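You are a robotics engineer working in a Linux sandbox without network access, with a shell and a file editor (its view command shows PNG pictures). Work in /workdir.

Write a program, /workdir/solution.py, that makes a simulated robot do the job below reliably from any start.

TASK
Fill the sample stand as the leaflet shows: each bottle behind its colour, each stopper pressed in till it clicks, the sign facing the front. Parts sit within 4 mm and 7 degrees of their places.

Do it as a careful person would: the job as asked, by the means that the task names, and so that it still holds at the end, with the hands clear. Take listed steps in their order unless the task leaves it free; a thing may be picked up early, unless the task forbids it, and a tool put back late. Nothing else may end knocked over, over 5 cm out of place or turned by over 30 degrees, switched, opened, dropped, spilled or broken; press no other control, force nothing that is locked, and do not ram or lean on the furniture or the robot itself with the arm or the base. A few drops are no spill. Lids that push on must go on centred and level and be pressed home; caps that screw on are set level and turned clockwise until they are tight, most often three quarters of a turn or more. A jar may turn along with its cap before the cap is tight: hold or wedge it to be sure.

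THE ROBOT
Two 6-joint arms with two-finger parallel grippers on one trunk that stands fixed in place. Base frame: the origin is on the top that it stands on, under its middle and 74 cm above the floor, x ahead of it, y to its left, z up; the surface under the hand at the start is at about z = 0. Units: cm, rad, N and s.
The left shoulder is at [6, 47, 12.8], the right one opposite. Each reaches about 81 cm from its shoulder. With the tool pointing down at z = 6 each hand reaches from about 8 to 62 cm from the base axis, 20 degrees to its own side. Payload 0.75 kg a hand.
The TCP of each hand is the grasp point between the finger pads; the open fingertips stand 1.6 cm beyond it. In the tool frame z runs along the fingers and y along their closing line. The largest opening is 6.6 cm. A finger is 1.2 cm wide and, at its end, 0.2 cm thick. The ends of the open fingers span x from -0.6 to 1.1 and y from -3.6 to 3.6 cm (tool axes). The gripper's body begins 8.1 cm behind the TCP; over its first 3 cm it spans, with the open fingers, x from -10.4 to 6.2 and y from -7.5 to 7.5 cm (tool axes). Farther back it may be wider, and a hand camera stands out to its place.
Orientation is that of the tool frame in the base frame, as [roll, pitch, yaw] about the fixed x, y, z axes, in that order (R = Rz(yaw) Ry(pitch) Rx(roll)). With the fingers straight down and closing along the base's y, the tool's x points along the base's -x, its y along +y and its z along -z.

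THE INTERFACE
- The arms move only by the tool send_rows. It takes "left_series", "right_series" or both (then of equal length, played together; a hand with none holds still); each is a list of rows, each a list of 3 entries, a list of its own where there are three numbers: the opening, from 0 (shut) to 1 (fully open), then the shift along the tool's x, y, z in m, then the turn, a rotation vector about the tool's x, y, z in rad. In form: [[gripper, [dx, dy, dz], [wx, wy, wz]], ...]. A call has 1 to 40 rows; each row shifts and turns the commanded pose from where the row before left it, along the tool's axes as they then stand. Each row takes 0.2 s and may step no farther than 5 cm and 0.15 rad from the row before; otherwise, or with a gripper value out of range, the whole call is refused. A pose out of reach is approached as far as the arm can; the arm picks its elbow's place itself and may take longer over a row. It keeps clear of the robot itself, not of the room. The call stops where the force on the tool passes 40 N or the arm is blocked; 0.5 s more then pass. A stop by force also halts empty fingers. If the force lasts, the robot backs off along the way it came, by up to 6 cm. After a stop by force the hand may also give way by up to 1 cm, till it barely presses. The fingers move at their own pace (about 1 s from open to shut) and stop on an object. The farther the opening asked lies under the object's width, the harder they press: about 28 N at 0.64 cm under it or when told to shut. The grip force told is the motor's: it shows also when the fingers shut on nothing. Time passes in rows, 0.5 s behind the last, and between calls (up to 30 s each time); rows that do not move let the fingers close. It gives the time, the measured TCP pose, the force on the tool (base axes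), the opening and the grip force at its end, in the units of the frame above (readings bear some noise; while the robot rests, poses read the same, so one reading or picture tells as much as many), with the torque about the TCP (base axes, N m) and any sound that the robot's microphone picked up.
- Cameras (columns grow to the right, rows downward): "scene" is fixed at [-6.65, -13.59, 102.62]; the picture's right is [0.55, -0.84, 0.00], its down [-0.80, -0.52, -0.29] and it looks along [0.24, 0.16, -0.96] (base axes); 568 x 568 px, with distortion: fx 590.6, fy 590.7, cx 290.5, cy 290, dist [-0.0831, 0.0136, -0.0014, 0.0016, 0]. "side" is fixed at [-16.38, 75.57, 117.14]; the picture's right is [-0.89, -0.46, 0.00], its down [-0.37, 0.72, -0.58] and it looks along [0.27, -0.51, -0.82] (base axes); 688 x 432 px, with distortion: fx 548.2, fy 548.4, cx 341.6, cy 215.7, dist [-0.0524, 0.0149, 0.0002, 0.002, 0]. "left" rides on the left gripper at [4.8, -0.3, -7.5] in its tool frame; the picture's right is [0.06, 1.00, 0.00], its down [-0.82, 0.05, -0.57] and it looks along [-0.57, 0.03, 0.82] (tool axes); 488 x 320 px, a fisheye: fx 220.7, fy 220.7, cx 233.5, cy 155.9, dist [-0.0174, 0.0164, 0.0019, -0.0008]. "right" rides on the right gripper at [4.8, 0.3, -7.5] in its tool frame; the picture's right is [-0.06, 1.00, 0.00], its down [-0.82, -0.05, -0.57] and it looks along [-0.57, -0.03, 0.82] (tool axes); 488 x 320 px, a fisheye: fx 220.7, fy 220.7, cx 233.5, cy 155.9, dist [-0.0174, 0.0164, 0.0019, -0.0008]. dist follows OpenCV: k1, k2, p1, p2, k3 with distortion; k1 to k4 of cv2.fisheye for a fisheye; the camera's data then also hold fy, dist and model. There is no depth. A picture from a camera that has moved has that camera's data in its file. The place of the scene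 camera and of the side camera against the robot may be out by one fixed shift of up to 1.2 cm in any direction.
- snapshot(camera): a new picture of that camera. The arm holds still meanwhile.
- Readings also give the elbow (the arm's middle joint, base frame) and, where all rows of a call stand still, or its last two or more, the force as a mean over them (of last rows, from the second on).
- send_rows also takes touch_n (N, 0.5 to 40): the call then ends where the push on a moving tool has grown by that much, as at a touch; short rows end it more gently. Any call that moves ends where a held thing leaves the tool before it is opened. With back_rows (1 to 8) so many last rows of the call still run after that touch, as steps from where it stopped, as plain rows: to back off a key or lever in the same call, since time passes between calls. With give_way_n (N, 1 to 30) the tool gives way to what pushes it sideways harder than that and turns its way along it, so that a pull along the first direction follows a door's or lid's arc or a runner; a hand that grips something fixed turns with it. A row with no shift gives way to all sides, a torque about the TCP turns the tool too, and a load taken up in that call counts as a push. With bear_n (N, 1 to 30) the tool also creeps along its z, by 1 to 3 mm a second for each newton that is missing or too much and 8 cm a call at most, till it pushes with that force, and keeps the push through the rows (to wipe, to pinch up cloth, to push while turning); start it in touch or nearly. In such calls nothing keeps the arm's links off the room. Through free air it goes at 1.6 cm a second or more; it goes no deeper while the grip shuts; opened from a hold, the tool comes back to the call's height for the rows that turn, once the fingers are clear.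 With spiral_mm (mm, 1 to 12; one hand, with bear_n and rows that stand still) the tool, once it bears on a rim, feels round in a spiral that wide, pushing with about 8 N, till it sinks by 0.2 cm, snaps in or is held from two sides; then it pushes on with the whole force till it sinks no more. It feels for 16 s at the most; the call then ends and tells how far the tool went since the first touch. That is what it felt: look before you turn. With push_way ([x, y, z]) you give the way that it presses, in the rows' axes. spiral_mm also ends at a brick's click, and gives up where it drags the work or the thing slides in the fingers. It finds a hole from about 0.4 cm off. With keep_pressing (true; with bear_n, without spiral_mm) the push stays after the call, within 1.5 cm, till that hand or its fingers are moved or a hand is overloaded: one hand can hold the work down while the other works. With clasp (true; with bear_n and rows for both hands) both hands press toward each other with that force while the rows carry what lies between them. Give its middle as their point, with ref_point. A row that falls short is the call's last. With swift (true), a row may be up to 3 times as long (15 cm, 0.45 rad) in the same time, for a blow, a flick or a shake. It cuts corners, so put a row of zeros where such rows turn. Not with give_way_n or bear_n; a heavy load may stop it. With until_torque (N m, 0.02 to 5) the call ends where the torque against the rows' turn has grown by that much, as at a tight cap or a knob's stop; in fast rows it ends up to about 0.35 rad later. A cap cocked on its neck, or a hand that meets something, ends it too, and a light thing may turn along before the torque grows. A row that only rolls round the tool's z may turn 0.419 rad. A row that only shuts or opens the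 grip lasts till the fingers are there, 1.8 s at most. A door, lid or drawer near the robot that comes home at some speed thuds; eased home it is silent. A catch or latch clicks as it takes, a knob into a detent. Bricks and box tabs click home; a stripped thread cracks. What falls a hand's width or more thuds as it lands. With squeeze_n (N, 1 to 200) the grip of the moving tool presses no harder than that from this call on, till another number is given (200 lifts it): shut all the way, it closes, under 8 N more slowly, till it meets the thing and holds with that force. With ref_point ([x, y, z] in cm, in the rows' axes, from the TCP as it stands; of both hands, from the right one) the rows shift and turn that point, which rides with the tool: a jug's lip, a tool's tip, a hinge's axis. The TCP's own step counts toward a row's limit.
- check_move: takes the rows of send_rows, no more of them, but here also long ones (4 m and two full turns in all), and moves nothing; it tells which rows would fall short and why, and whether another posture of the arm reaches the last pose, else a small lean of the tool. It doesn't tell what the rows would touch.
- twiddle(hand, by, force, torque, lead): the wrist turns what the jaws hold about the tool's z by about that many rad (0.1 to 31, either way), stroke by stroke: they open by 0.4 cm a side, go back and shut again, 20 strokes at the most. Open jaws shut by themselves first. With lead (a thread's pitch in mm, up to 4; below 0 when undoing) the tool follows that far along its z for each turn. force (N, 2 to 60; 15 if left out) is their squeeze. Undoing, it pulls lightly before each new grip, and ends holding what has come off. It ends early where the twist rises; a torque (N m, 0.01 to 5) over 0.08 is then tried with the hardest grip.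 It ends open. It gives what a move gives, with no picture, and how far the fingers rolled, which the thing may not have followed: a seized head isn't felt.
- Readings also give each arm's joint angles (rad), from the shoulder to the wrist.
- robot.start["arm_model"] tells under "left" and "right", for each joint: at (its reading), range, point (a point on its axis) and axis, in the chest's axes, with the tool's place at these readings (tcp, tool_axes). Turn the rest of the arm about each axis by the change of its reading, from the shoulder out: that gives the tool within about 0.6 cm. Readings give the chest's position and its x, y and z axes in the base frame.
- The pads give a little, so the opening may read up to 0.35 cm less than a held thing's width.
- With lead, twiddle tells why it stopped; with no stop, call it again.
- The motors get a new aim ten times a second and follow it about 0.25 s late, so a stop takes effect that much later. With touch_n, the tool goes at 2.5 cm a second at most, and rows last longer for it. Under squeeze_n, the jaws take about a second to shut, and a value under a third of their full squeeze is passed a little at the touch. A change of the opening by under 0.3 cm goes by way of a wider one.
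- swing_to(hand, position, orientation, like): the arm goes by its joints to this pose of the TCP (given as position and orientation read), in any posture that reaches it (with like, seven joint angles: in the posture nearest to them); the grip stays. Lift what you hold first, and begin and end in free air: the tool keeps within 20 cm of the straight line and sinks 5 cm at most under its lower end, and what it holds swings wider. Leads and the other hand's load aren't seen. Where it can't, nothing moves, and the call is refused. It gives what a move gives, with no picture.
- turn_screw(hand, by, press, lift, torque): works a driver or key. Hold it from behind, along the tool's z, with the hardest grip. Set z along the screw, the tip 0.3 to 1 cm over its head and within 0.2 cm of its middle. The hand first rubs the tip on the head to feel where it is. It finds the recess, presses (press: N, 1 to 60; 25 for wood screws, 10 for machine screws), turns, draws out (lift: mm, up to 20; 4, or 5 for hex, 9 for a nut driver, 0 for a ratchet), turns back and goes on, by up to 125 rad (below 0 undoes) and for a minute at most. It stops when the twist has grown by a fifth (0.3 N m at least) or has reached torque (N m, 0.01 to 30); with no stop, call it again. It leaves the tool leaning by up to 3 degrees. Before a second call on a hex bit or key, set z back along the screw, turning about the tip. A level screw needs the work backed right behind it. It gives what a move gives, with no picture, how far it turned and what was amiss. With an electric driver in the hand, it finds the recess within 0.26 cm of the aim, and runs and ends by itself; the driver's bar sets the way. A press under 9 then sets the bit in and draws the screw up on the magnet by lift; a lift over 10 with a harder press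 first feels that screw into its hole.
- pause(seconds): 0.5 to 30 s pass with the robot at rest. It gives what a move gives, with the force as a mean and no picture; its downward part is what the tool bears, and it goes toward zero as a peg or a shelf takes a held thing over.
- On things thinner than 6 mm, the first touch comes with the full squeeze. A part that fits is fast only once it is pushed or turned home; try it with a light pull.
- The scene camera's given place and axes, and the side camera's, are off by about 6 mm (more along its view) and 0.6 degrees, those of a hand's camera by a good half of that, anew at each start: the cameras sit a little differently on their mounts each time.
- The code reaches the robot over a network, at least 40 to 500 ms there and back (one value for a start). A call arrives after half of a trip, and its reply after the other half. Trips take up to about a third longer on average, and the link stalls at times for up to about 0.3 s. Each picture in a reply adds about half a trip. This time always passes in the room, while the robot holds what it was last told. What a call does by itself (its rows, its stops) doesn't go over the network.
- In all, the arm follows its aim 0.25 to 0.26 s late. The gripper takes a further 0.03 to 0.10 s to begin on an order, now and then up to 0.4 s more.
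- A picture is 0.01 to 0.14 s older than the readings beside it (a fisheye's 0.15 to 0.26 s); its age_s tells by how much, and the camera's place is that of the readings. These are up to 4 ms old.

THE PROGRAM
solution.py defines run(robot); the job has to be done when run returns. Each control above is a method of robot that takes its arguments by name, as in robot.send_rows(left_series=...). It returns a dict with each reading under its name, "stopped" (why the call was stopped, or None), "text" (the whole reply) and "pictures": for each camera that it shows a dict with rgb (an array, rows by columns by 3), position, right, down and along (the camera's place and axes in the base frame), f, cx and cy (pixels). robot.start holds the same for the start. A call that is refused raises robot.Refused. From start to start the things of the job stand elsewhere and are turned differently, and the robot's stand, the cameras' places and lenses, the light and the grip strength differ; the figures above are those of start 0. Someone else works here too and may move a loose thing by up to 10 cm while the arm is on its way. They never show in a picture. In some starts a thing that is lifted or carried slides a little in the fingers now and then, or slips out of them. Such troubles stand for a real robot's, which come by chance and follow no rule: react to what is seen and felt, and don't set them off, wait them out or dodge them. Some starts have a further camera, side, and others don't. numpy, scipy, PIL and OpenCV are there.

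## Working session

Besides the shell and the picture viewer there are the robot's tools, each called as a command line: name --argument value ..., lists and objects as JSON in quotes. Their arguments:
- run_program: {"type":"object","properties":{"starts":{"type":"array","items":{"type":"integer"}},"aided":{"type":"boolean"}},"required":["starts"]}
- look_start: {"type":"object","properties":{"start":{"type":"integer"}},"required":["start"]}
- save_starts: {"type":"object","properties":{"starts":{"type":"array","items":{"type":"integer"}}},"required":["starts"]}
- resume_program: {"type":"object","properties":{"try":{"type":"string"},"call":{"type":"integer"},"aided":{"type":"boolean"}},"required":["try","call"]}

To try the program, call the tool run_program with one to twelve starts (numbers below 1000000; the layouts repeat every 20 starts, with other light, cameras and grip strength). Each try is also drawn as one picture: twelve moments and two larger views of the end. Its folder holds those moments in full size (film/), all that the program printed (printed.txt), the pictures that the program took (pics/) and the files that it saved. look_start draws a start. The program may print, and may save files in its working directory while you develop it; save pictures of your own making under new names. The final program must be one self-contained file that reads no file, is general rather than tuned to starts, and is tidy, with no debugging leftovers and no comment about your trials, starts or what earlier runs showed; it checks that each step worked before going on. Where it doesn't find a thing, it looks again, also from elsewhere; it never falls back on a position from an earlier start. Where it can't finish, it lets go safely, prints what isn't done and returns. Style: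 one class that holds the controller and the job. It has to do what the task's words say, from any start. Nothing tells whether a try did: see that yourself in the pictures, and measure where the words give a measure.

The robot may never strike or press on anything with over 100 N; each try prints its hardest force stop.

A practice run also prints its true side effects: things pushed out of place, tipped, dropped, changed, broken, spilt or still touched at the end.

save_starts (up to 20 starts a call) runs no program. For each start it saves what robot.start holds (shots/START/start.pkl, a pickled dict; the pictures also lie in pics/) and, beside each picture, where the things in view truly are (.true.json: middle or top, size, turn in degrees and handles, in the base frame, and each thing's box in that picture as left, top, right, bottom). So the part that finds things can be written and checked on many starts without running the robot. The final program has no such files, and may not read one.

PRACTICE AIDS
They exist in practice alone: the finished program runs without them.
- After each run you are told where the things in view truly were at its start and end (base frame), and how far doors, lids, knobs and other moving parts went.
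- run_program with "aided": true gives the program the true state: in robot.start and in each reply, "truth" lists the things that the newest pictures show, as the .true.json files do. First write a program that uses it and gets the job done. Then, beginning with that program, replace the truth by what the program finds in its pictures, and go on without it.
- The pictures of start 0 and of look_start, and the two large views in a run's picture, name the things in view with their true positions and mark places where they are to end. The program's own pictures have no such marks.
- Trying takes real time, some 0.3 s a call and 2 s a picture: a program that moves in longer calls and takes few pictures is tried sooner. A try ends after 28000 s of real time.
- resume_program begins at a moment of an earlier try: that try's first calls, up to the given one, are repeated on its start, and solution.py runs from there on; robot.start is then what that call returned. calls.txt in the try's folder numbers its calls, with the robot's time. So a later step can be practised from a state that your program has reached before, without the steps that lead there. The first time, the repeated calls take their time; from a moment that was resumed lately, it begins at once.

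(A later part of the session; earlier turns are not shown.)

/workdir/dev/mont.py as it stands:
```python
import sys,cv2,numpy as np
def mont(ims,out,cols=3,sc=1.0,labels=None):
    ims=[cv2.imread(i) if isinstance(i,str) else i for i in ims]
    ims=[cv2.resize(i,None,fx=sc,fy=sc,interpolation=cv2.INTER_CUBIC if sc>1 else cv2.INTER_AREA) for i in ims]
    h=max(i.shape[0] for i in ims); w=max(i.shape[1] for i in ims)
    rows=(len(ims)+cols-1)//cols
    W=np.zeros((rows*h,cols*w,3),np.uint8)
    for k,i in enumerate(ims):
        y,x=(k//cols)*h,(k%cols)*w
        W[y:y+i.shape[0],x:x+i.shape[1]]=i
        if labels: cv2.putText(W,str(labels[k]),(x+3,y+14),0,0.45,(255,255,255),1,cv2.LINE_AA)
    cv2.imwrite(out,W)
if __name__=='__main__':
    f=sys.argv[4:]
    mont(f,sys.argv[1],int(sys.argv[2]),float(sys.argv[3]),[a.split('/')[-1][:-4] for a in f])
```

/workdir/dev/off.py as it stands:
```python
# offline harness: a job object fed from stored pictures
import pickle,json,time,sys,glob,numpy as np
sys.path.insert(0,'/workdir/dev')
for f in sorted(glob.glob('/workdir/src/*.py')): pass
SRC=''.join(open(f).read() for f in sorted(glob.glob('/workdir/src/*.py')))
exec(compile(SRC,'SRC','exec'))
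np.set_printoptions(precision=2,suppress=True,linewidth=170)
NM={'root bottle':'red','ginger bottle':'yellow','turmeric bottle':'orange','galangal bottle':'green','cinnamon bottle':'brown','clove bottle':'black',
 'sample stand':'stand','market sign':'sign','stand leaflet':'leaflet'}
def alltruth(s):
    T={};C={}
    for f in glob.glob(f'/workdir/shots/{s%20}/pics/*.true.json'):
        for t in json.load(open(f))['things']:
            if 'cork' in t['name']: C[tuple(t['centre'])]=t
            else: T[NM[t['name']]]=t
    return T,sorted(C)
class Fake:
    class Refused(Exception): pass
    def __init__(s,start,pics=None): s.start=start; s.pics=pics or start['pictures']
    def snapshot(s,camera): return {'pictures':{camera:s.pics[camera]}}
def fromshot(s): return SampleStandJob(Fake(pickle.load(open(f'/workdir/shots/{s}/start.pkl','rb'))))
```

run_program --starts '[604,606,611,612,613,614,615,616,618,619,620,625]'

```text
start 604: the program ran to its end; ended at 897 s after 388 calls; force stops 0; side effects: none; picture: runs/038_start604/film.png
truly, at the start (base frame, cm): sample stand middle [37.1, -1.3, 2.0], turned 48.0 degrees; root bottle middle [44.2, 41.0, 4.1], turned -178.0 degrees; ginger bottle middle [23.2, 39.5, 4.1], turned -7.0 degrees; turmeric bottle middle [49.5, 23.7, 4.1], turned -13.0 degrees; galangal bottle middle [17.4, 30.2, 4.1], turned -6.0 degrees; cinnamon bottle middle [29.5, 19.6, 4.1], turned 28.0 degrees; clove bottle middle [43.4, 34.7, 4.1], turned 32.0 degrees; market sign middle [47.0, -32.0, 7.7], turned -90.0 degrees; cork stopper middle [30.2, -26.5, 2.0], turned -90.0 degrees; cork stopper middle [35.8, -26.5, 2.0], turned -90.0 degrees; cork stopper middle [30.2, -32.0, 2.0], turned -90.0 degrees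; cork stopper middle [35.8, -32.0, 2.0], turned -90.0 degrees; cork stopper middle [30.2, -37.5, 2.0], turned -90.0 degrees; cork stopper middle [35.8, -37.5, 2.0], turned -90.0 degrees; stand leaflet middle [64.4, 6.7, 13.3], turned -93.0 degrees
truly, at the end (base frame, cm): sample stand middle [36.9, -0.9, 2.0], turned 48.0 degrees; root bottle middle [28.7, -11.0, 5.5], turned 156.0 degrees; ginger bottle middle [32.1, -7.0, 5.5], turned -2.0 degrees; turmeric bottle middle [35.6, -3.2, 5.5], turned -53.0 degrees; galangal bottle middle [39.1, 0.6, 5.5], turned -64.0 degrees; cinnamon bottle middle [42.6, 4.5, 5.5], turned -11.0 degrees; clove bottle middle [46.2, 8.4, 5.5], turned -48.0 degrees; market sign middle [34.3, 1.6, 9.3], turned 48.0 degrees; cork stopper middle [46.2, 8.4, 9.8], turned -119.0 degrees; cork stopper middle [42.6, 4.5, 9.8], turned -42.0 degrees; cork stopper middle [39.1, 0.6, 9.8], turned -57.0 degrees; cork stopper middle [35.6, -3.2, 9.8], turned -102.0 degrees; cork stopper middle [32.1, -7.0, 9.8], turned -42.0 degrees; cork stopper middle [28.7, -11.0, 9.8], turned -89.0 degrees
trouble: stopper 6 is not under the fingers
the stand is filled

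start 606: the program ran to its end; ended at 837 s after 415 calls; force stops 0; side effects: none; picture: runs/038_start606/film.png
truly, at the start (base frame, cm): sample stand middle [33.4, 2.4, 2.0], turned 48.0 degrees; root bottle middle [49.1, 42.9, 4.1], turned 80.0 degrees; ginger bottle middle [21.5, 41.5, 4.1], turned 3.0 degrees; turmeric bottle middle [40.5, 28.1, 4.1], turned 40.0 degrees; galangal bottle middle [24.5, 32.3, 4.1], turned -108.0 degrees; cinnamon bottle middle [33.9, 26.8, 4.1], turned -46.0 degrees; clove bottle middle [38.0, 35.7, 4.1], turned 175.0 degrees; market sign middle [47.0, -32.0, 7.7], turned -90.0 degrees; cork stopper middle [30.2, -26.5, 2.0], turned -90.0 degrees; cork stopper middle [35.8, -26.5, 2.0], turned -90.0 degrees; cork stopper middle [30.2, -32.0, 2.0], turned -90.0 degrees; cork stopper middle [35.8, -32.0, 2.0], turned -90.0 degrees; cork stopper middle [30.2, -37.5, 2.0], turned -90.0 degrees; cork stopper middle [35.8, -37.5, 2.0], turned -90.0 degrees; stand leaflet middle [64.1, 1.8, 13.3], turned -86.0 degrees
truly, at the end (base frame, cm): sample stand middle [33.4, 2.4, 2.0], turned 48.0 degrees; root bottle middle [25.0, -7.7, 5.5], turned 8.0 degrees; ginger bottle middle [28.6, -3.8, 5.5], turned -7.0 degrees; turmeric bottle middle [32.1, 0.0, 5.5], turned -112.0 degrees; galangal bottle middle [35.6, 4.0, 5.5], turned 179.0 degrees; cinnamon bottle middle [39.1, 7.9, 5.5], turned -118.0 degrees; clove bottle middle [42.6, 11.6, 5.5], turned 89.0 degrees; market sign middle [30.8, 4.8, 9.3], turned 48.0 degrees; cork stopper middle [42.6, 11.6, 9.8], turned -125.0 degrees; cork stopper middle [39.1, 7.9, 9.8], turned -103.0 degrees; cork stopper middle [35.6, 4.0, 9.8], turned -42.0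 degrees; cork stopper middle [32.1, 0.0, 9.8], turned -87.0 degrees; cork stopper middle [28.6, -3.8, 9.8], turned -42.0 degrees; cork stopper middle [25.0, -7.7, 9.8], turned -88.0 degrees
the stand is filled

start 611: the program ran to its end; ended at 216 s after 84 calls; force stops 0; side effects: none; picture: runs/038_start611/film.png
truly, at the start (base frame, cm): sample stand middle [30.1, 2.7, 2.0], turned -147.0 degrees; root bottle middle [52.4, 32.6, 4.1], turned -4.0 degrees; ginger bottle middle [21.1, 39.8, 4.1], turned 14.0 degrees; turmeric bottle middle [42.1, 25.7, 4.1], turned 66.0 degrees; galangal bottle middle [32.5, 33.7, 4.1], turned 57.0 degrees; cinnamon bottle middle [34.7, 24.7, 4.1], turned -130.0 degrees; clove bottle middle [46.4, 32.4, 4.1], turned 23.0 degrees; market sign middle [47.0, -32.0, 7.7], turned -90.0 degrees; cork stopper middle [30.2, -26.5, 2.0], turned -90.0 degrees; cork stopper middle [35.8, -26.5, 2.0], turned -90.0 degrees; cork stopper middle [30.2, -32.0, 2.0], turned -90.0 degrees; cork stopper middle [35.8, -32.0, 2.0], turned -90.0 degrees; cork stopper middle [30.2, -37.5, 2.0], turned -90.0 degrees; cork stopper middle [35.8, -37.5, 2.0], turned -90.0 degrees; stand leaflet middle [60.5, 0.0, 13.3], turned -90.0 degrees
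truly, at the end (base frame, cm): sample stand middle [30.1, 2.7, 2.0], turned -147.0 degrees; root bottle middle [52.4, 32.6, 4.1], turned -4.0 degrees; ginger bottle middle [21.1, 39.8, 4.1], turned 14.0 degrees; turmeric bottle middle [42.1, 25.7, 4.1], turned 66.0 degrees; galangal bottle middle [32.5, 33.7, 4.1], turned 57.0 degrees; cinnamon bottle middle [34.7, 24.7, 4.1], turned -130.0 degrees; clove bottle middle [46.4, 32.4, 4.1], turned 23.0 degrees; market sign middle [47.0, -32.0, 7.7], turned -90.0 degrees; cork stopper middle [30.2, -26.5, 2.0], turned -90.0 degrees; cork stopper middle [35.8, -26.5, 2.0], turned -90.0 degrees; cork stopper middle [30.2, -32.0, 2.0], turned -90.0 degrees; cork stopper middle [35.8, -32.0, 2.0], turned -90.0 degrees; cork stopper middle [30.2, -37.5, 2.0], turned -90.0 degrees; cork stopper middle [35.8, -37.5, 2.0], turned -90.0 degrees
trouble: not found: red
trouble: not found: red
not done: red, yellow, orange, green, brown, black, stopper 1, stopper 2, stopper 3, stopper 4, stopper 5, stopper 6, sign

start 612: the program ran to its end; ended at 933 s after 421 calls; force stops 0; side effects: none; picture: runs/038_start612/film.png
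truly, at the start (base frame, cm): sample stand middle [35.4, 7.8, 2.0], turned 24.0 degrees; root bottle middle [52.8, 46.5, 4.1], turned 4.0 degrees; ginger bottle middle [18.6, 37.4, 4.1], turned -62.0 degrees; turmeric bottle middle [44.5, 27.7, 4.1], turned 12.0 degrees; galangal bottle middle [30.2, 39.8, 4.1], turned -23.0 degrees; cinnamon bottle middle [22.6, 28.6, 4.1], turned 2.0 degrees; clove bottle middle [33.5, 31.7, 4.1], turned 4.0 degrees; market sign middle [47.0, -27.0, 7.7], turned -90.0 degrees; cork stopper middle [30.2, -21.5, 2.0], turned -90.0 degrees; cork stopper middle [35.8, -21.5, 2.0], turned -90.0 degrees; cork stopper middle [30.2, -27.0, 2.0], turned -90.0 degrees; cork stopper middle [35.8, -27.0, 2.0], turned -90.0 degrees; cork stopper middle [30.2, -32.5, 2.0], turned -90.0 degrees; cork stopper middle [35.8, -32.5, 2.0], turned -90.0 degrees; stand leaflet middle [66.6, 2.8, 13.3], turned -88.0 degrees
truly, at the end (base frame, cm): sample stand middle [35.4, 7.8, 2.0], turned 24.0 degrees; root bottle middle [23.8, 2.0, 5.5], turned -62.0 degrees; ginger bottle middle [28.6, 4.1, 5.5], turned -25.0 degrees; turmeric bottle middle [33.3, 6.1, 5.5], turned 50.0 degrees; galangal bottle middle [38.1, 8.3, 5.5], turned 1.0 degrees; cinnamon bottle middle [42.9, 10.4, 5.5], turned 56.0 degrees; clove bottle middle [47.6, 12.5, 5.5], turned 43.0 degrees; market sign middle [33.9, 11.1, 9.3], turned 24.0 degrees; cork stopper middle [47.6, 12.5, 9.8], turned 70.0 degrees; cork stopper middle [42.9, 10.4, 9.8], turned 55.0 degrees; cork stopper middle [38.1, 8.3, 9.8], turned -127.0 degrees; cork stopper middle [33.3, 6.1, 9.8], turned -126.0 degrees; cork stopper middle [28.6, 4.1, 9.8], turned -81.0 degrees; cork stopper middle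 [23.8, 2.0, 9.8], turned -81.0 degrees
the stand is filled

start 613: the program ran to its end; ended at 847 s after 493 calls; force stops 0; side effects: none; picture: runs/038_start613/film.png
truly, at the start (base frame, cm): sample stand middle [27.1, -2.0, 2.0], turned -96.0 degrees; root bottle middle [41.8, 34.8, 4.1], turned -6.0 degrees; ginger bottle middle [22.6, 36.7, 4.1], turned 176.0 degrees; turmeric bottle middle [27.2, 21.4, 4.1], turned 6.0 degrees; galangal bottle middle [16.3, 33.4, 4.1], turned -151.0 degrees; cinnamon bottle middle [15.7, 14.9, 4.1], turned -36.0 degrees; clove bottle middle [29.7, 30.3, 4.1], turned 5.0 degrees; market sign middle [37.0, -37.0, 7.7], turned -90.0 degrees; cork stopper middle [20.2, -31.5, 2.0], turned -90.0 degrees; cork stopper middle [25.8, -31.5, 2.0], turned -90.0 degrees; cork stopper middle [20.2, -37.0, 2.0], turned -90.0 degrees; cork stopper middle [25.8, -37.0, 2.0], turned -90.0 degrees; cork stopper middle [20.2, -42.5, 2.0], turned -90.0 degrees; cork stopper middle [25.8, -42.5, 2.0], turned -90.0 degrees; stand leaflet middle [52.0, 7.2, 13.3], turned -77.0 degrees
truly, at the end (base frame, cm): sample stand middle [27.1, -2.0, 2.0], turned -96.0 degrees; root bottle middle [27.9, 11.0, 5.5], turned 34.0 degrees; ginger bottle middle [27.3, 5.9, 5.5], turned 110.0 degrees; turmeric bottle middle [26.7, 0.6, 5.5], turned -15.0 degrees; galangal bottle middle [26.3, -4.4, 5.5], turned -96.0 degrees; cinnamon bottle middle [25.7, -9.8, 5.5], turned -27.0 degrees; clove bottle middle [25.2, -14.7, 5.5], turned 7.0 degrees; market sign middle [30.7, -2.3, 9.3], turned -96.0 degrees; cork stopper middle [25.2, -14.7, 9.8], turned -81.0 degrees; cork stopper middle [25.7, -9.8, 9.8], turned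 -111.0 degrees; cork stopper middle [26.3, -4.4, 9.8], turned -51.0 degrees; cork stopper middle [26.7, 0.6, 9.8], turned -81.0 degrees; cork stopper middle [27.3, 5.9, 9.8], turned 144.0 degrees; cork stopper middle [27.9, 11.0, 9.8], turned 24.0 degrees
the stand is filled

start 614: the program ran to its end; ended at 914 s after 419 calls; force stops 0; side effects: none; picture: runs/038_start614/film.png
truly, at the start (base frame, cm): sample stand middle [35.1, 9.6, 2.0], turned -105.0 degrees; root bottle middle [38.5, 56.1, 4.1], turned -3.0 degrees; ginger bottle middle [27.6, 51.5, 4.1], turned 22.0 degrees; turmeric bottle middle [37.9, 35.3, 4.1], turned -36.0 degrees; galangal bottle middle [35.1, 47.0, 4.1], turned -29.0 degrees; cinnamon bottle middle [25.4, 32.2, 4.1], turned -68.0 degrees; clove bottle middle [46.6, 46.0, 4.1], turned 90.0 degrees; market sign middle [47.0, -22.0, 7.7], turned -90.0 degrees; cork stopper middle [30.2, -16.5, 2.0], turned -90.0 degrees; cork stopper middle [35.8, -16.5, 2.0], turned -90.0 degrees; cork stopper middle [30.2, -22.0, 2.0], turned -90.0 degrees; cork stopper middle [35.8, -22.0, 2.0], turned -90.0 degrees; cork stopper middle [30.2, -27.5, 2.0], turned -90.0 degrees; cork stopper middle [35.8, -27.5, 2.0], turned -90.0 degrees; stand leaflet middle [61.2, 21.8, 13.3], turned -86.0 degrees
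truly, at the end (base frame, cm): sample stand middle [35.1, 9.6, 2.0], turned -105.0 degrees; root bottle middle [37.8, 22.4, 5.5], turned -63.0 degrees; ginger bottle middle [36.5, 17.4, 5.5], turned -83.0 degrees; turmeric bottle middle [35.2, 12.2, 5.5], turned -103.0 degrees; galangal bottle middle [33.9, 7.2, 5.5], turned -119.0 degrees; cinnamon bottle middle [32.5, 2.2, 5.5], turned -113.0 degrees; clove bottle middle [31.2, -2.8, 5.5], turned -15.0 degrees; market sign middle [38.6, 8.8, 9.3], turned -105.0 degrees; cork stopper middle [31.2, -2.8, 9.8], turned -75.0 degrees; cork stopper middle [32.5, 2.2, 9.8], turned -75.0 degrees; cork stopper middle [33.9, 7.2, 9.8], turned -108.0 degrees; cork stopper middle [35.2, 12.2, 9.8], turned -144.0 degrees; cork stopper middle [36.5, 17.4, 9.8], turned -79.0 degrees; cork stopper middle [37.8, 22.4, 9.8], turned -98.0 degrees
trouble: stopper 2 is not under the fingers
the stand is filled

start 615: the program ran to its end; ended at 1038 s after 443 calls; force stops 0; side effects: none; picture: runs/038_start615/film.png
truly, at the start (base frame, cm): sample stand middle [29.9, 17.1, 2.0], turned -133.0 degrees; root bottle middle [51.3, 53.5, 4.1], turned 7.0 degrees; ginger bottle middle [24.8, 51.9, 4.1], turned 25.0 degrees; turmeric bottle middle [46.2, 38.3, 4.1], turned 8.0 degrees; galangal bottle middle [22.4, 44.8, 4.1], turned 17.0 degrees; cinnamon bottle middle [30.1, 40.4, 4.1], turned -9.0 degrees; clove bottle middle [33.5, 50.0, 4.1], turned 40.0 degrees; market sign middle [47.0, -17.0, 7.7], turned -90.0 degrees; cork stopper middle [30.2, -11.5, 2.0], turned -90.0 degrees; cork stopper middle [35.8, -11.5, 2.0], turned -90.0 degrees; cork stopper middle [30.2, -17.0, 2.0], turned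 -90.0 degrees; cork stopper middle [35.8, -17.0, 2.0], turned -90.0 degrees; cork stopper middle [30.2, -22.5, 2.0], turned -90.0 degrees; cork stopper middle [35.8, -22.5, 2.0], turned -90.0 degrees; stand leaflet middle [63.0, 23.5, 13.3], turned -97.0 degrees
truly, at the end (base frame, cm): sample stand middle [29.9, 17.1, 2.0], turned -133.0 degrees; root bottle middle [38.4, 27.0, 5.5], turned -37.0 degrees; ginger bottle middle [34.9, 23.1, 5.5], turned 27.0 degrees; turmeric bottle middle [31.2, 19.3, 5.5], turned -95.0 degrees; galangal bottle middle [27.7, 15.5, 5.5], turned -87.0 degrees; cinnamon bottle middle [24.2, 11.8, 5.5], turned -112.0 degrees; clove bottle middle [20.6, 8.0, 5.5], turned -79.0 degrees; market sign middle [32.6, 14.7, 9.3], turned -133.0 degrees; cork stopper middle [20.6, 8.0, 9.8], turned -73.0 degrees; cork stopper middle [24.2, 11.8, 9.8], turned -42.0 degrees; cork stopper middle [27.7, 15.5, 9.8], turned -43.0 degrees; cork stopper middle [31.2, 19.3, 9.8], turned -125.0 degrees; cork stopper middle [34.9, 23.1, 9.8], turned 62.0 degrees; cork stopper middle [38.4, 27.0, 9.8], turned 0.0 degrees
trouble: stopper 3 is not under the fingers
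the stand is filled

start 616: the program ran to its end; ended at 766 s after 417 calls; force stops 0; side effects: none; picture: runs/038_start616/film.png
truly, at the start (base frame, cm): sample stand middle [30.7, -0.6, 2.0], turned -85.0 degrees; root bottle middle [38.1, 43.3, 4.1], turned -34.0 degrees; ginger bottle middle [31.6, 39.3, 4.1], turned -19.0 degrees; turmeric bottle middle [29.9, 25.5, 4.1], turned 30.0 degrees; galangal bottle middle [15.5, 31.7, 4.1], turned -151.0 degrees; cinnamon bottle middle [8.9, 11.8, 4.1], turned -13.0 degrees; clove bottle middle [37.9, 28.2, 4.1], turned 176.0 degrees; market sign middle [37.0, -32.0, 7.7], turned -90.0 degrees; cork stopper middle [20.2, -26.5, 2.0], turned -90.0 degrees; cork stopper middle [25.8, -26.5, 2.0], turned -90.0 degrees; cork stopper middle [20.2, -32.0, 2.0], turned -90.0 degrees; cork stopper middle [25.8, -32.0, 2.0], turned -90.0 degrees; cork stopper middle [20.2, -37.5, 2.0], turned -90.0 degrees; cork stopper middle [25.8, -37.5, 2.0], turned -90.0 degrees; stand leaflet middle [54.2, 8.8, 13.3], turned -81.0 degrees
truly, at the end (base frame, cm): sample stand middle [30.4, -0.1, 2.0], turned -85.0 degrees; root bottle middle [28.7, 12.8, 5.5], turned -89.0 degrees; ginger bottle middle [29.1, 7.7, 5.5], turned -73.0 degrees; turmeric bottle middle [29.6, 2.4, 5.5], turned 7.0 degrees; galangal bottle middle [30.1, -2.7, 5.5], turned 122.0 degrees; cinnamon bottle middle [30.5, -8.0, 5.5], turned -24.0 degrees; clove bottle middle [30.9, -13.2, 5.5], turned -149.0 degrees; market sign middle [34.0, 0.2, 9.3], turned -85.0 degrees; cork stopper middle [30.9, -13.2, 9.8], turned -85.0 degrees; cork stopper middle [30.5, -8.0, 9.8], turned -100.0 degrees; cork stopper middle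 [30.1, -2.7, 9.8], turned -70.0 degrees; cork stopper middle [29.6, 2.4, 9.8], turned -85.0 degrees; cork stopper middle [29.1, 7.7, 9.8], turned -145.0 degrees; cork stopper middle [28.7, 12.8, 9.8], turned 5.0 degrees
the stand is filled

start 618: the program ran to its end; ended at 1023 s after 441 calls; force stops 0; side effects: none; picture: runs/038_start618/film.png
truly, at the start (base frame, cm): sample stand middle [26.0, 8.4, 2.0], turned 89.0 degrees; root bottle middle [41.9, 34.2, 4.1], turned 24.0 degrees; ginger bottle middle [25.1, 45.5, 4.1], turned -30.0 degrees; turmeric bottle middle [32.1, 29.1, 4.1], turned -36.0 degrees; galangal bottle middle [18.3, 36.3, 4.1], turned -5.0 degrees; cinnamon bottle middle [38.4, 24.7, 4.1], turned 41.0 degrees; clove bottle middle [34.8, 39.3, 4.1], turned 12.0 degrees; market sign middle [42.0, -27.0, 7.7], turned -90.0 degrees; cork stopper middle [25.2, -21.5, 2.0], turned -90.0 degrees; cork stopper middle [30.8, -21.5, 2.0], turned -90.0 degrees; cork stopper middle [25.2, -27.0, 2.0], turned -90.0 degrees; cork stopper middle [30.8, -27.0, 2.0], turned -90.0 degrees; cork stopper middle [25.2, -32.5, 2.0], turned -90.0 degrees; cork stopper middle [30.8, -32.5, 2.0], turned -90.0 degrees; stand leaflet middle [60.1, 8.6, 13.3], turned -85.0 degrees
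truly, at the end (base frame, cm): sample stand middle [26.0, 8.6, 2.0], turned 89.0 degrees; root bottle middle [26.5, -4.4, 5.5], turned -49.0 degrees; ginger bottle middle [26.6, 0.8, 5.5], turned -105.0 degrees; turmeric bottle middle [26.6, 5.9, 5.5], turned -67.0 degrees; galangal bottle middle [26.6, 11.2, 5.5], turned -36.0 degrees; cinnamon bottle middle [26.6, 16.3, 5.5], turned 10.0 degrees; clove bottle middle [26.9, 21.5, 5.5], turned -49.0 degrees; market sign middle [22.4, 8.6, 9.3], turned 89.0 degrees; cork stopper middle [26.9, 21.5, 9.8], turned -84.0 degrees; cork stopper middle [26.6, 16.3, 9.8], turned -113.0 degrees; cork stopper middle [26.6, 11.2, 9.8], turned -30.0 degrees; cork stopper middle [26.6, 5.9, 9.8], turned -77.0 degrees; cork stopper middle [26.6, 0.8, 9.8], turned -46.0 degrees; cork stopper middle [26.5, -4.4, 9.8], turned -77.0 degrees
the stand is filled

start 619: the program ran to its end; ended at 937 s after 446 calls; force stops 0; side effects: none; picture: runs/038_start619/film.png
truly, at the start (base frame, cm): sample stand middle [24.6, -3.3, 2.0], turned -99.0 degrees; root bottle middle [30.5, 38.9, 4.1], turned -86.0 degrees; ginger bottle middle [11.3, 29.7, 4.1], turned -14.0 degrees; turmeric bottle middle [29.2, 22.2, 4.1], turned 21.0 degrees; galangal bottle middle [22.3, 34.6, 4.1], turned 102.0 degrees; cinnamon bottle middle [22.4, 24.0, 4.1], turned 134.0 degrees; clove bottle middle [36.7, 30.9, 4.1], turned -22.0 degrees; market sign middle [37.0, -32.0, 7.7], turned -90.0 degrees; cork stopper middle [20.2, -26.5, 2.0], turned -90.0 degrees; cork stopper middle [25.8, -26.5, 2.0], turned -90.0 degrees; cork stopper middle [20.2, -32.0, 2.0], turned -90.0 degrees; cork stopper middle [25.8, -32.0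, 2.0], turned -90.0 degrees; cork stopper middle [20.2, -37.5, 2.0], turned -90.0 degrees; cork stopper middle [25.8, -37.5, 2.0], turned -90.0 degrees; stand leaflet middle [47.8, 5.1, 13.3], turned -92.0 degrees
truly, at the end (base frame, cm): sample stand middle [24.6, -3.3, 2.0], turned -99.0 degrees; root bottle middle [26.0, 9.7, 5.5], turned -140.0 degrees; ginger bottle middle [25.2, 4.5, 5.5], turned -23.0 degrees; turmeric bottle middle [24.4, -0.7, 5.5], turned -19.0 degrees; galangal bottle middle [23.7, -5.8, 5.5], turned 48.0 degrees; cinnamon bottle middle [22.9, -10.9, 5.5], turned 94.0 degrees; clove bottle middle [22.0, -16.1, 5.5], turned 22.0 degrees; market sign middle [28.2, -3.8, 9.3], turned -99.0 degrees; cork stopper middle [22.0, -16.1, 9.8], turned -84.0 degrees; cork stopper middle [22.9, -10.9, 9.8], turned -99.0 degrees; cork stopper middle [23.7, -5.8, 9.8], turned -69.0 degrees; cork stopper middle [24.4, -0.7, 9.8], turned -84.0 degrees; cork stopper middle [25.2, 4.5, 9.8], turned -54.0 degrees; cork stopper middle [26.0, 9.7, 9.8], turned -23.0 degrees
the stand is filled

start 620: the program ran to its end; ended at 948 s after 493 calls; force stops 0; side effects: none; picture: runs/038_start620/film.png
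truly, at the start (base frame, cm): sample stand middle [22.5, 5.5, 2.0], turned -115.0 degrees; root bottle middle [38.9, 39.2, 4.1], turned 3.0 degrees; ginger bottle middle [24.3, 48.9, 4.1], turned 22.0 degrees; turmeric bottle middle [28.4, 29.1, 4.1], turned -13.0 degrees; galangal bottle middle [3.0, 29.1, 4.1], turned -30.0 degrees; cinnamon bottle middle [12.3, 27.1, 4.1], turned -13.0 degrees; clove bottle middle [36.7, 32.4, 4.1], turned 65.0 degrees; market sign middle [32.0, -27.0, 7.7], turned -90.0 degrees; cork stopper middle [15.2, -21.5, 2.0], turned -90.0 degrees; cork stopper middle [20.8, -21.5, 2.0], turned -90.0 degrees; cork stopper middle [15.2, -27.0, 2.0], turned -90.0 degrees; cork stopper middle [20.8, -27.0, 2.0], turned -90.0 degrees; cork stopper middle [15.2, -32.5, 2.0], turned -90.0 degrees; cork stopper middle [20.8, -32.5, 2.0], turned -90.0 degrees; stand leaflet middle [52.1, 3.3, 13.3], turned -88.0 degrees
truly, at the end (base frame, cm): sample stand middle [22.5, 5.5, 2.0], turned -115.0 degrees; root bottle middle [27.5, 17.6, 5.5], turned -81.0 degrees; ginger bottle middle [25.3, 12.8, 5.5], turned -80.0 degrees; turmeric bottle middle [23.1, 8.1, 5.5], turned -69.0 degrees; galangal bottle middle [20.9, 3.3, 5.5], turned -26.0 degrees; cinnamon bottle middle [18.8, -1.4, 5.5], turned -41.0 degrees; clove bottle middle [16.5, -6.2, 5.5], turned -20.0 degrees; market sign middle [25.8, 4.1, 9.3], turned -115.0 degrees; cork stopper middle [16.5, -6.2, 9.8], turned -85.0 degrees; cork stopper middle [18.8, -1.4, 9.8], turned -85.0 degrees; cork stopper middle [20.9, 3.3, 9.8], turned -86.0 degrees; cork stopper middle [23.1, 8.1, 9.8], turned -86.0 degrees; cork stopper middle [25.3, 12.8, 9.8], turned -175.0 degrees; cork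 stopper middle [27.5, 17.6, 9.8], turned -69.0 degrees
trouble: the right arm was stopped: out of reach
the stand is filled

start 625: the program ran to its end; ended at 841 s after 422 calls; force stops 0; side effects: none; picture: runs/038_start625/film.png
truly, at the start (base frame, cm): sample stand middle [28.6, 6.7, 2.0], turned -4.0 degrees; root bottle middle [40.0, 55.5, 4.1], turned 34.0 degrees; ginger bottle middle [28.9, 53.3, 4.1], turned -16.0 degrees; turmeric bottle middle [36.9, 28.5, 4.1], turned -28.0 degrees; galangal bottle middle [20.3, 41.3, 4.1], turned 31.0 degrees; cinnamon bottle middle [19.7, 28.6, 4.1], turned -6.0 degrees; clove bottle middle [52.5, 36.3, 4.1], turned 13.0 degrees; market sign middle [47.0, -22.0, 7.7], turned -90.0 degrees; cork stopper middle [30.2, -16.5, 2.0], turned -90.0 degrees; cork stopper middle [35.8, -16.5, 2.0], turned -90.0 degrees; cork stopper middle [30.2, -22.0, 2.0], turned -90.0 degrees; cork stopper middle [35.8, -22.0, 2.0], turned -90.0 degrees; cork stopper middle [30.2, -27.5, 2.0], turned -90.0 degrees; cork stopper middle [35.8, -27.5, 2.0], turned -90.0 degrees; stand leaflet middle [64.6, 5.5, 13.3], turned -86.0 degrees
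truly, at the end (base frame, cm): sample stand middle [28.7, 6.8, 2.0], turned -4.0 degrees; root bottle middle [15.7, 7.1, 5.5], turned -67.0 degrees; ginger bottle middle [20.9, 6.7, 5.5], turned -46.0 degrees; turmeric bottle middle [26.1, 6.3, 5.5], turned -16.0 degrees; galangal bottle middle [31.3, 6.0, 5.5], turned 28.0 degrees; cinnamon bottle middle [36.4, 5.5, 5.5], turned 19.0 degrees; clove bottle middle [41.6, 5.1, 5.5], turned 27.0 degrees; market sign middle [28.8, 10.3, 9.3], turned -4.0 degrees; cork stopper middle [41.6, 5.1, 9.8], turned -33.0 degrees; cork stopper middle [36.4, 5.5, 9.8], turned -139.0 degrees; cork stopper middle [31.3, 6.0, 9.8], turned -109.0 degrees; cork stopper middle [26.1, 6.3, 9.8], turned -109.0 degrees; cork stopper middle [20.9, 6.7, 9.8], turned -109.0 degrees; cork stopper middle [15.7, 7.1, 9.8], turned -33.0 degrees
the stand is filled
```

```bash
cd /workdir; P=runs/038_start611/pics; ls $P | grep png | tr '\n' ' '; python dev/mont.py v/a.png 3 1.0 $(ls $P/*.png | grep -v "/000_" | grep "scene\|side" | head -2) $(ls $P/*left.png | grep -v "/000_" | sed -n 5,8p)
```

```text
000_left.png 000_right.png 000_scene.png 000_side.png 005_scene.png 006_side.png 008_left.png 011_left.png 013_left.png 016_left.png 018_left.png 021_left.png 023_left.png 026_left.png 029_left.png 032_left.png 035_right.png 038_right.png 040_right.png 043_right.png 045_right.png 048_right.png 050_right.png 053_right.png 055_right.png 058_right.png 064_scene.png 065_side.png 068_left.png 072_left.png 075_left.png 079_left.png 082_left.png 089_right.png 092_right.png 095_right.png 099_right.png 103_right.png 
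```

View /workdir/v/a.png

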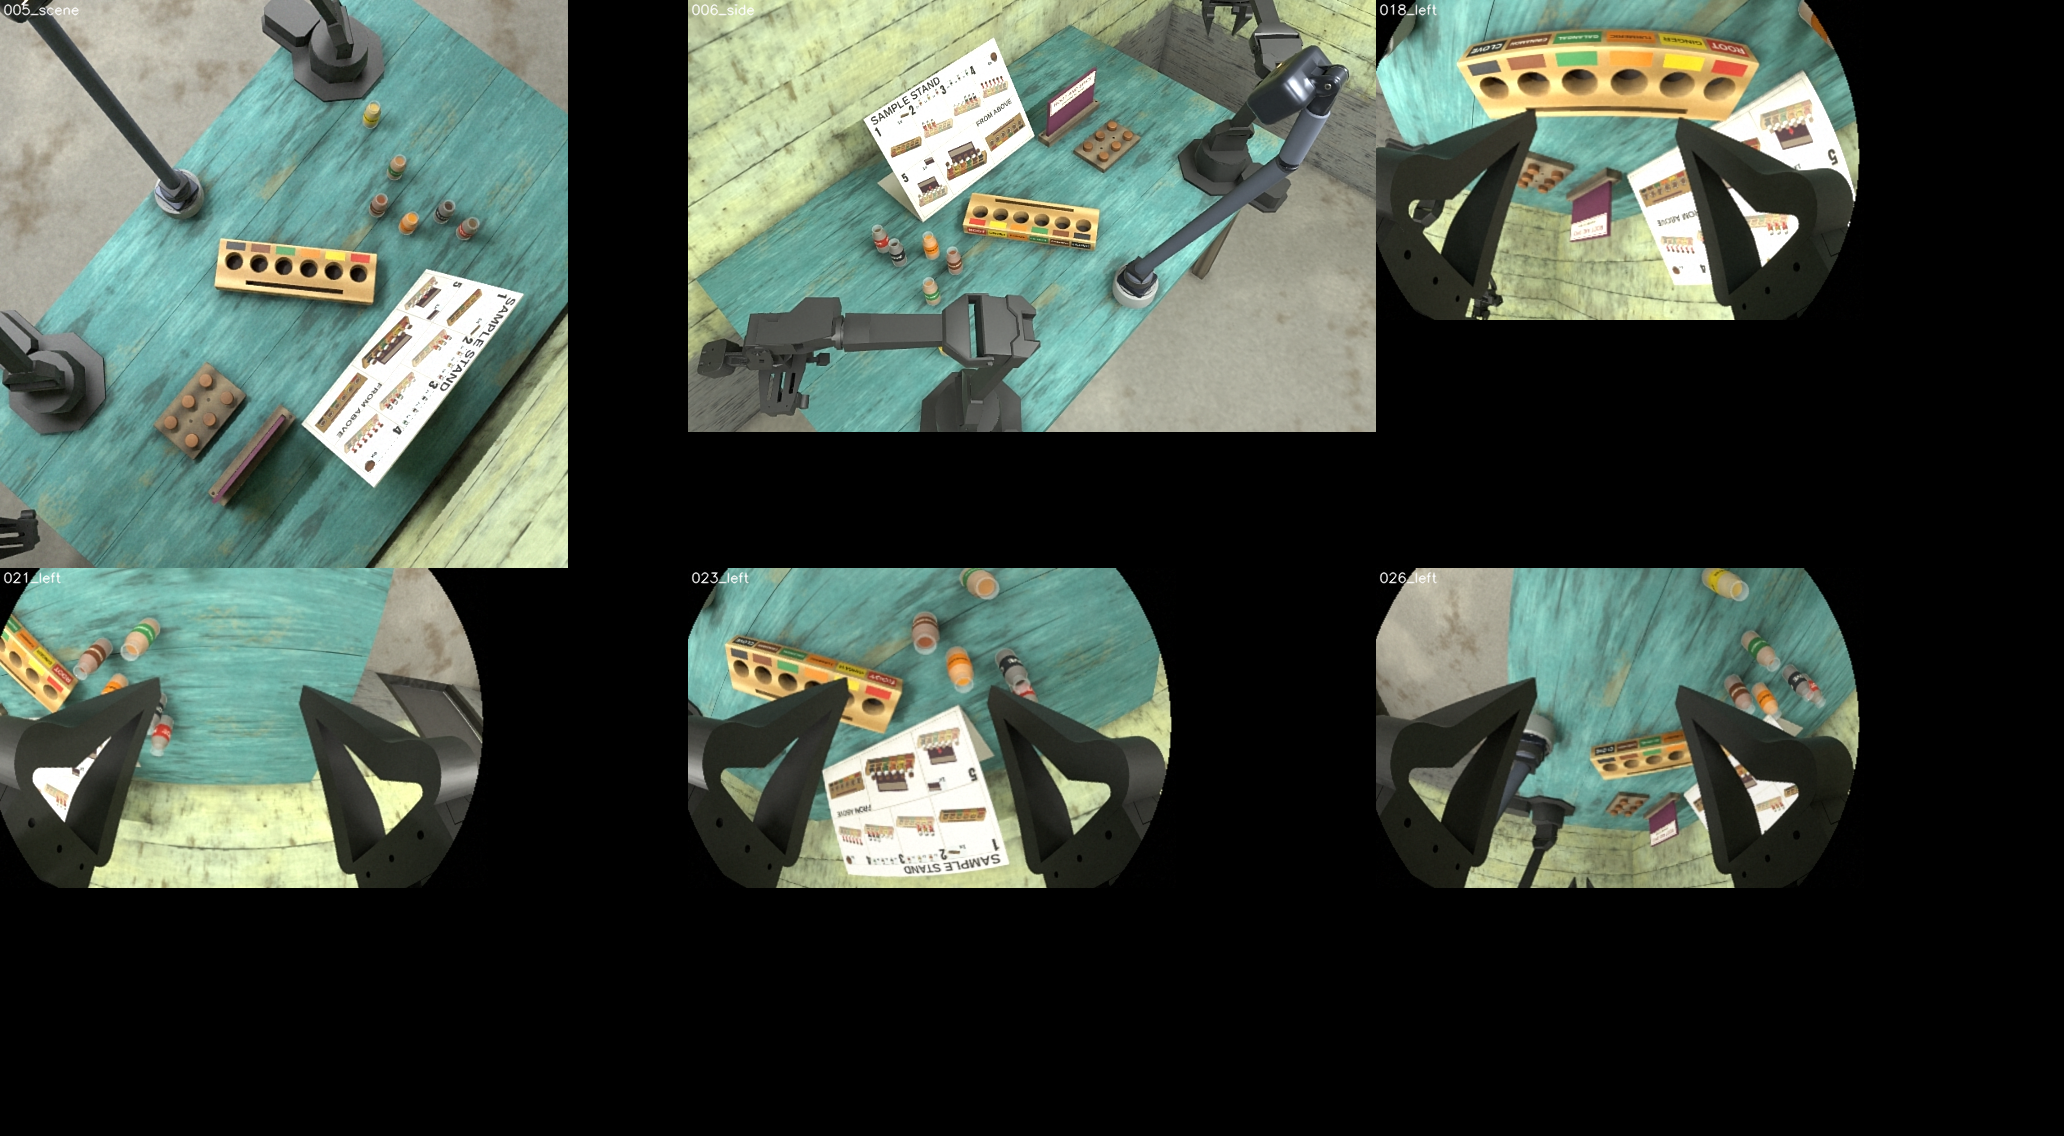

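save_starts --starts '[611]'

```text
shots/611: start.pkl, pics/000_scene.true.json, pics/000_right.true.json, pics/000_left.true.json, pics/000_side.true.json
```

```bash
cd /workdir; cat dev/off.py | sed -n 9,60p; ls shots | wc -l; ls shots | tr '\n' ' '; cat dev/q2.py
```

```text
 'sample stand':'stand','market sign':'sign','stand leaflet':'leaflet'}
def alltruth(s):
    T={};C={}
    for f in glob.glob(f'/workdir/shots/{s%20}/pics/*.true.json'):
        for t in json.load(open(f))['things']:
            if 'cork' in t['name']: C[tuple(t['centre'])]=t
            else: T[NM[t['name']]]=t
    return T,sorted(C)
class Fake:
    class Refused(Exception): pass
    def __init__(s,start,pics=None): s.start=start; s.pics=pics or start['pictures']
    def snapshot(s,camera): return {'pictures':{camera:s.pics[camera]}}
def fromshot(s): return SampleStandJob(Fake(pickle.load(open(f'/workdir/shots/{s}/start.pkl','rb'))))
141
0 1 10 1000 1001 1002 1003 1004 1005 1006 1007 1008 1009 1010 1011 1012 1013 1014 1015 1016 1017 1018 1019 1020 1021 1022 1023 1024 1025 1026 1027 1028 1029 1030 1031 1032 1033 1034 1035 1036 1037 1038 1039 1040 1041 1042 1043 1044 1045 1046 1047 1048 1049 1050 1051 1052 1053 1054 1055 1056 1057 1058 1059 1060 1061 1062 1063 1064 1065 1066 1067 1068 1069 1070 1071 1072 1073 1074 1075 1076 1077 1078 1079 1080 1081 1082 1083 1084 1085 1086 1087 1088 1089 1090 1091 1092 1093 1094 1095 1096 1097 1098 1099 11 1100 1101 1102 1103 1104 1105 1106 1107 1108 1109 1110 1111 1112 1113 1114 1115 1116 1117 12 13 14 15 16 17 18 19 2 3 4 5 6 611 67 7 77 8 9 exec(open('/workdir/dev/off.py').read())
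import builtins
cam=sys.argv[1]
F=fit_edges; last={}
def fit_edges(*a):
    r=F(*a)
    if len(a[4])>2: last['f']=r
    return r
S=SampleStandJob.search
def search(self,view,name,*a):
    r=S(self,view,name,*a); last[name]=r; return r
SampleStandJob.search=search
O=SampleStandJob.observe
def observe(self,view,name,g,ls):
    r=O(self,view,name,g,ls); last[name+'e']=last['f'][:2]; return r
SampleStandJob.observe=observe
for s in map(int,sys.argv[2].split(',')) if len(sys.argv)>2 else range(20):
    j=fromshot(s); T,C=alltruth(s); last.clear()
    if cam not in j.reply['pictures']: continue
    v=j.look(cam); o=f'{s:2d}'; t0=time.time()
    for g in (['stand'],['leaflet'],['tray'],['sign'],BOTTLES): j.discover(v,g)
    for n in ('stand','leaflet','tray','sign')+BOTTLES:
        r,p=last[n]; p=j.where(n) if n in j.local else p
        if n=='tray':
            if len(C)==6: c=np.mean(C,0); y=-90
            else: o+=f' tray? {r:.2f}'; continue
        elif n not in T: o+=f' {n}? {r:.2f}'; continue
        else: c=T[n]['centre']; y=T[n]['yaw']
        e=norm(p[:2,3]-c[:2]) if p is not None else 99
        dy=np.degrees(wrap(2*(yaw_of(p)-np.radians(y)))/2 if n in('tray','sign') else wrap(yaw_of(p)-np.radians(y))) if p is not None and n not in BOTTLES else 0
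        bad=e>3.5 or abs(dy)>5; got=n in j.local
        E=last.get(n+'e'); 
        o+=f' {n[:2]}{r*100:.0f}'+(f'/{E[0]},{E[1]*100:.0f}' if E else '')+({(0,1):'',(1,1):f'[WRONG {e:.0f},{dy:.0f}]',(0,0):'[miss]',(1,0):'-'}[int(bad),int(got)])
    print(o,f'{time.time()-t0:.0f}s',flush=True)
```

```bash
cd /workdir && cmp solution.py /tmp/good_038.py && echo same && cat dev/q2.py && cat dev/off.py && wc -l src/*.py && cat runs/038_start611/printed.txt
```

```text
same
exec(open('/workdir/dev/off.py').read())
import builtins
cam=sys.argv[1]
F=fit_edges; last={}
def fit_edges(*a):
    r=F(*a)
    if len(a[4])>2: last['f']=r
    return r
S=SampleStandJob.search
def search(self,view,name,*a):
    r=S(self,view,name,*a); last[name]=r; return r
SampleStandJob.search=search
O=SampleStandJob.observe
def observe(self,view,name,g,ls):
    r=O(self,view,name,g,ls); last[name+'e']=last['f'][:2]; return r
SampleStandJob.observe=observe
for s in map(int,sys.argv[2].split(',')) if len(sys.argv)>2 else range(20):
    j=fromshot(s); T,C=alltruth(s); last.clear()
    if cam not in j.reply['pictures']: continue
    v=j.look(cam); o=f'{s:2d}'; t0=time.time()
    for g in (['stand'],['leaflet'],['tray'],['sign'],BOTTLES): j.discover(v,g)
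    for n in ('stand','leaflet','tray','sign')+BOTTLES:
        r,p=last[n]; p=j.where(n) if n in j.local else p
        if n=='tray':
            if len(C)==6: c=np.mean(C,0); y=-90
            else: o+=f' tray? {r:.2f}'; continue
        elif n not in T: o+=f' {n}? {r:.2f}'; continue
        else: c=T[n]['centre']; y=T[n]['yaw']
        e=norm(p[:2,3]-c[:2]) if p is not None else 99
        dy=np.degrees(wrap(2*(yaw_of(p)-np.radians(y)))/2 if n in('tray','sign') else wrap(yaw_of(p)-np.radians(y))) if p is not None and n not in BOTTLES else 0
        bad=e>3.5 or abs(dy)>5; got=n in j.local
        E=last.get(n+'e'); 
        o+=f' {n[:2]}{r*100:.0f}'+(f'/{E[0]},{E[1]*100:.0f}' if E else '')+({(0,1):'',(1,1):f'[WRONG {e:.0f},{dy:.0f}]',(0,0):'[miss]',(1,0):'-'}[int(bad),int(got)])
    print(o,f'{time.time()-t0:.0f}s',flush=True)
# offline harness: a job object fed from stored pictures
import pickle,json,time,sys,glob,numpy as np
sys.path.insert(0,'/workdir/dev')
for f in sorted(glob.glob('/workdir/src/*.py')): pass
SRC=''.join(open(f).read() for f in sorted(glob.glob('/workdir/src/*.py')))
exec(compile(SRC,'SRC','exec'))
np.set_printoptions(precision=2,suppress=True,linewidth=170)
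NM={'root bottle':'red','ginger bottle':'yellow','turmeric bottle':'orange','galangal bottle':'green','cinnamon bottle':'brown','clove bottle':'black',
 'sample stand':'stand','market sign':'sign','stand leaflet':'leaflet'}
def alltruth(s):
    T={};C={}
    for f in glob.glob(f'/workdir/shots/{s%20}/pics/*.true.json'):
        for t in json.load(open(f))['things']:
            if 'cork' in t['name']: C[tuple(t['centre'])]=t
            else: T[NM[t['name']]]=t
    return T,sorted(C)
class Fake:
    class Refused(Exception): pass
    def __init__(s,start,pics=None): s.start=start; s.pics=pics or start['pictures']
    def snapshot(s,camera): return {'pictures':{camera:s.pics[camera]}}
def fromshot(s): return SampleStandJob(Fake(pickle.load(open(f'/workdir/shots/{s}/start.pkl','rb'))))
   280 src/a_geom.py
   201 src/b_cam.py
   300 src/c_models.py
   376 src/d_see.py
   237 src/e_move.py
   156 src/f_plan.py
   391 src/g_job.py
  1941 total
trouble: not found: red
trouble: not found: red
not done: red, yellow, orange, green, brown, black, stopper 1, stopper 2, stopper 3, stopper 4, stopper 5, stopper 6, sign
```

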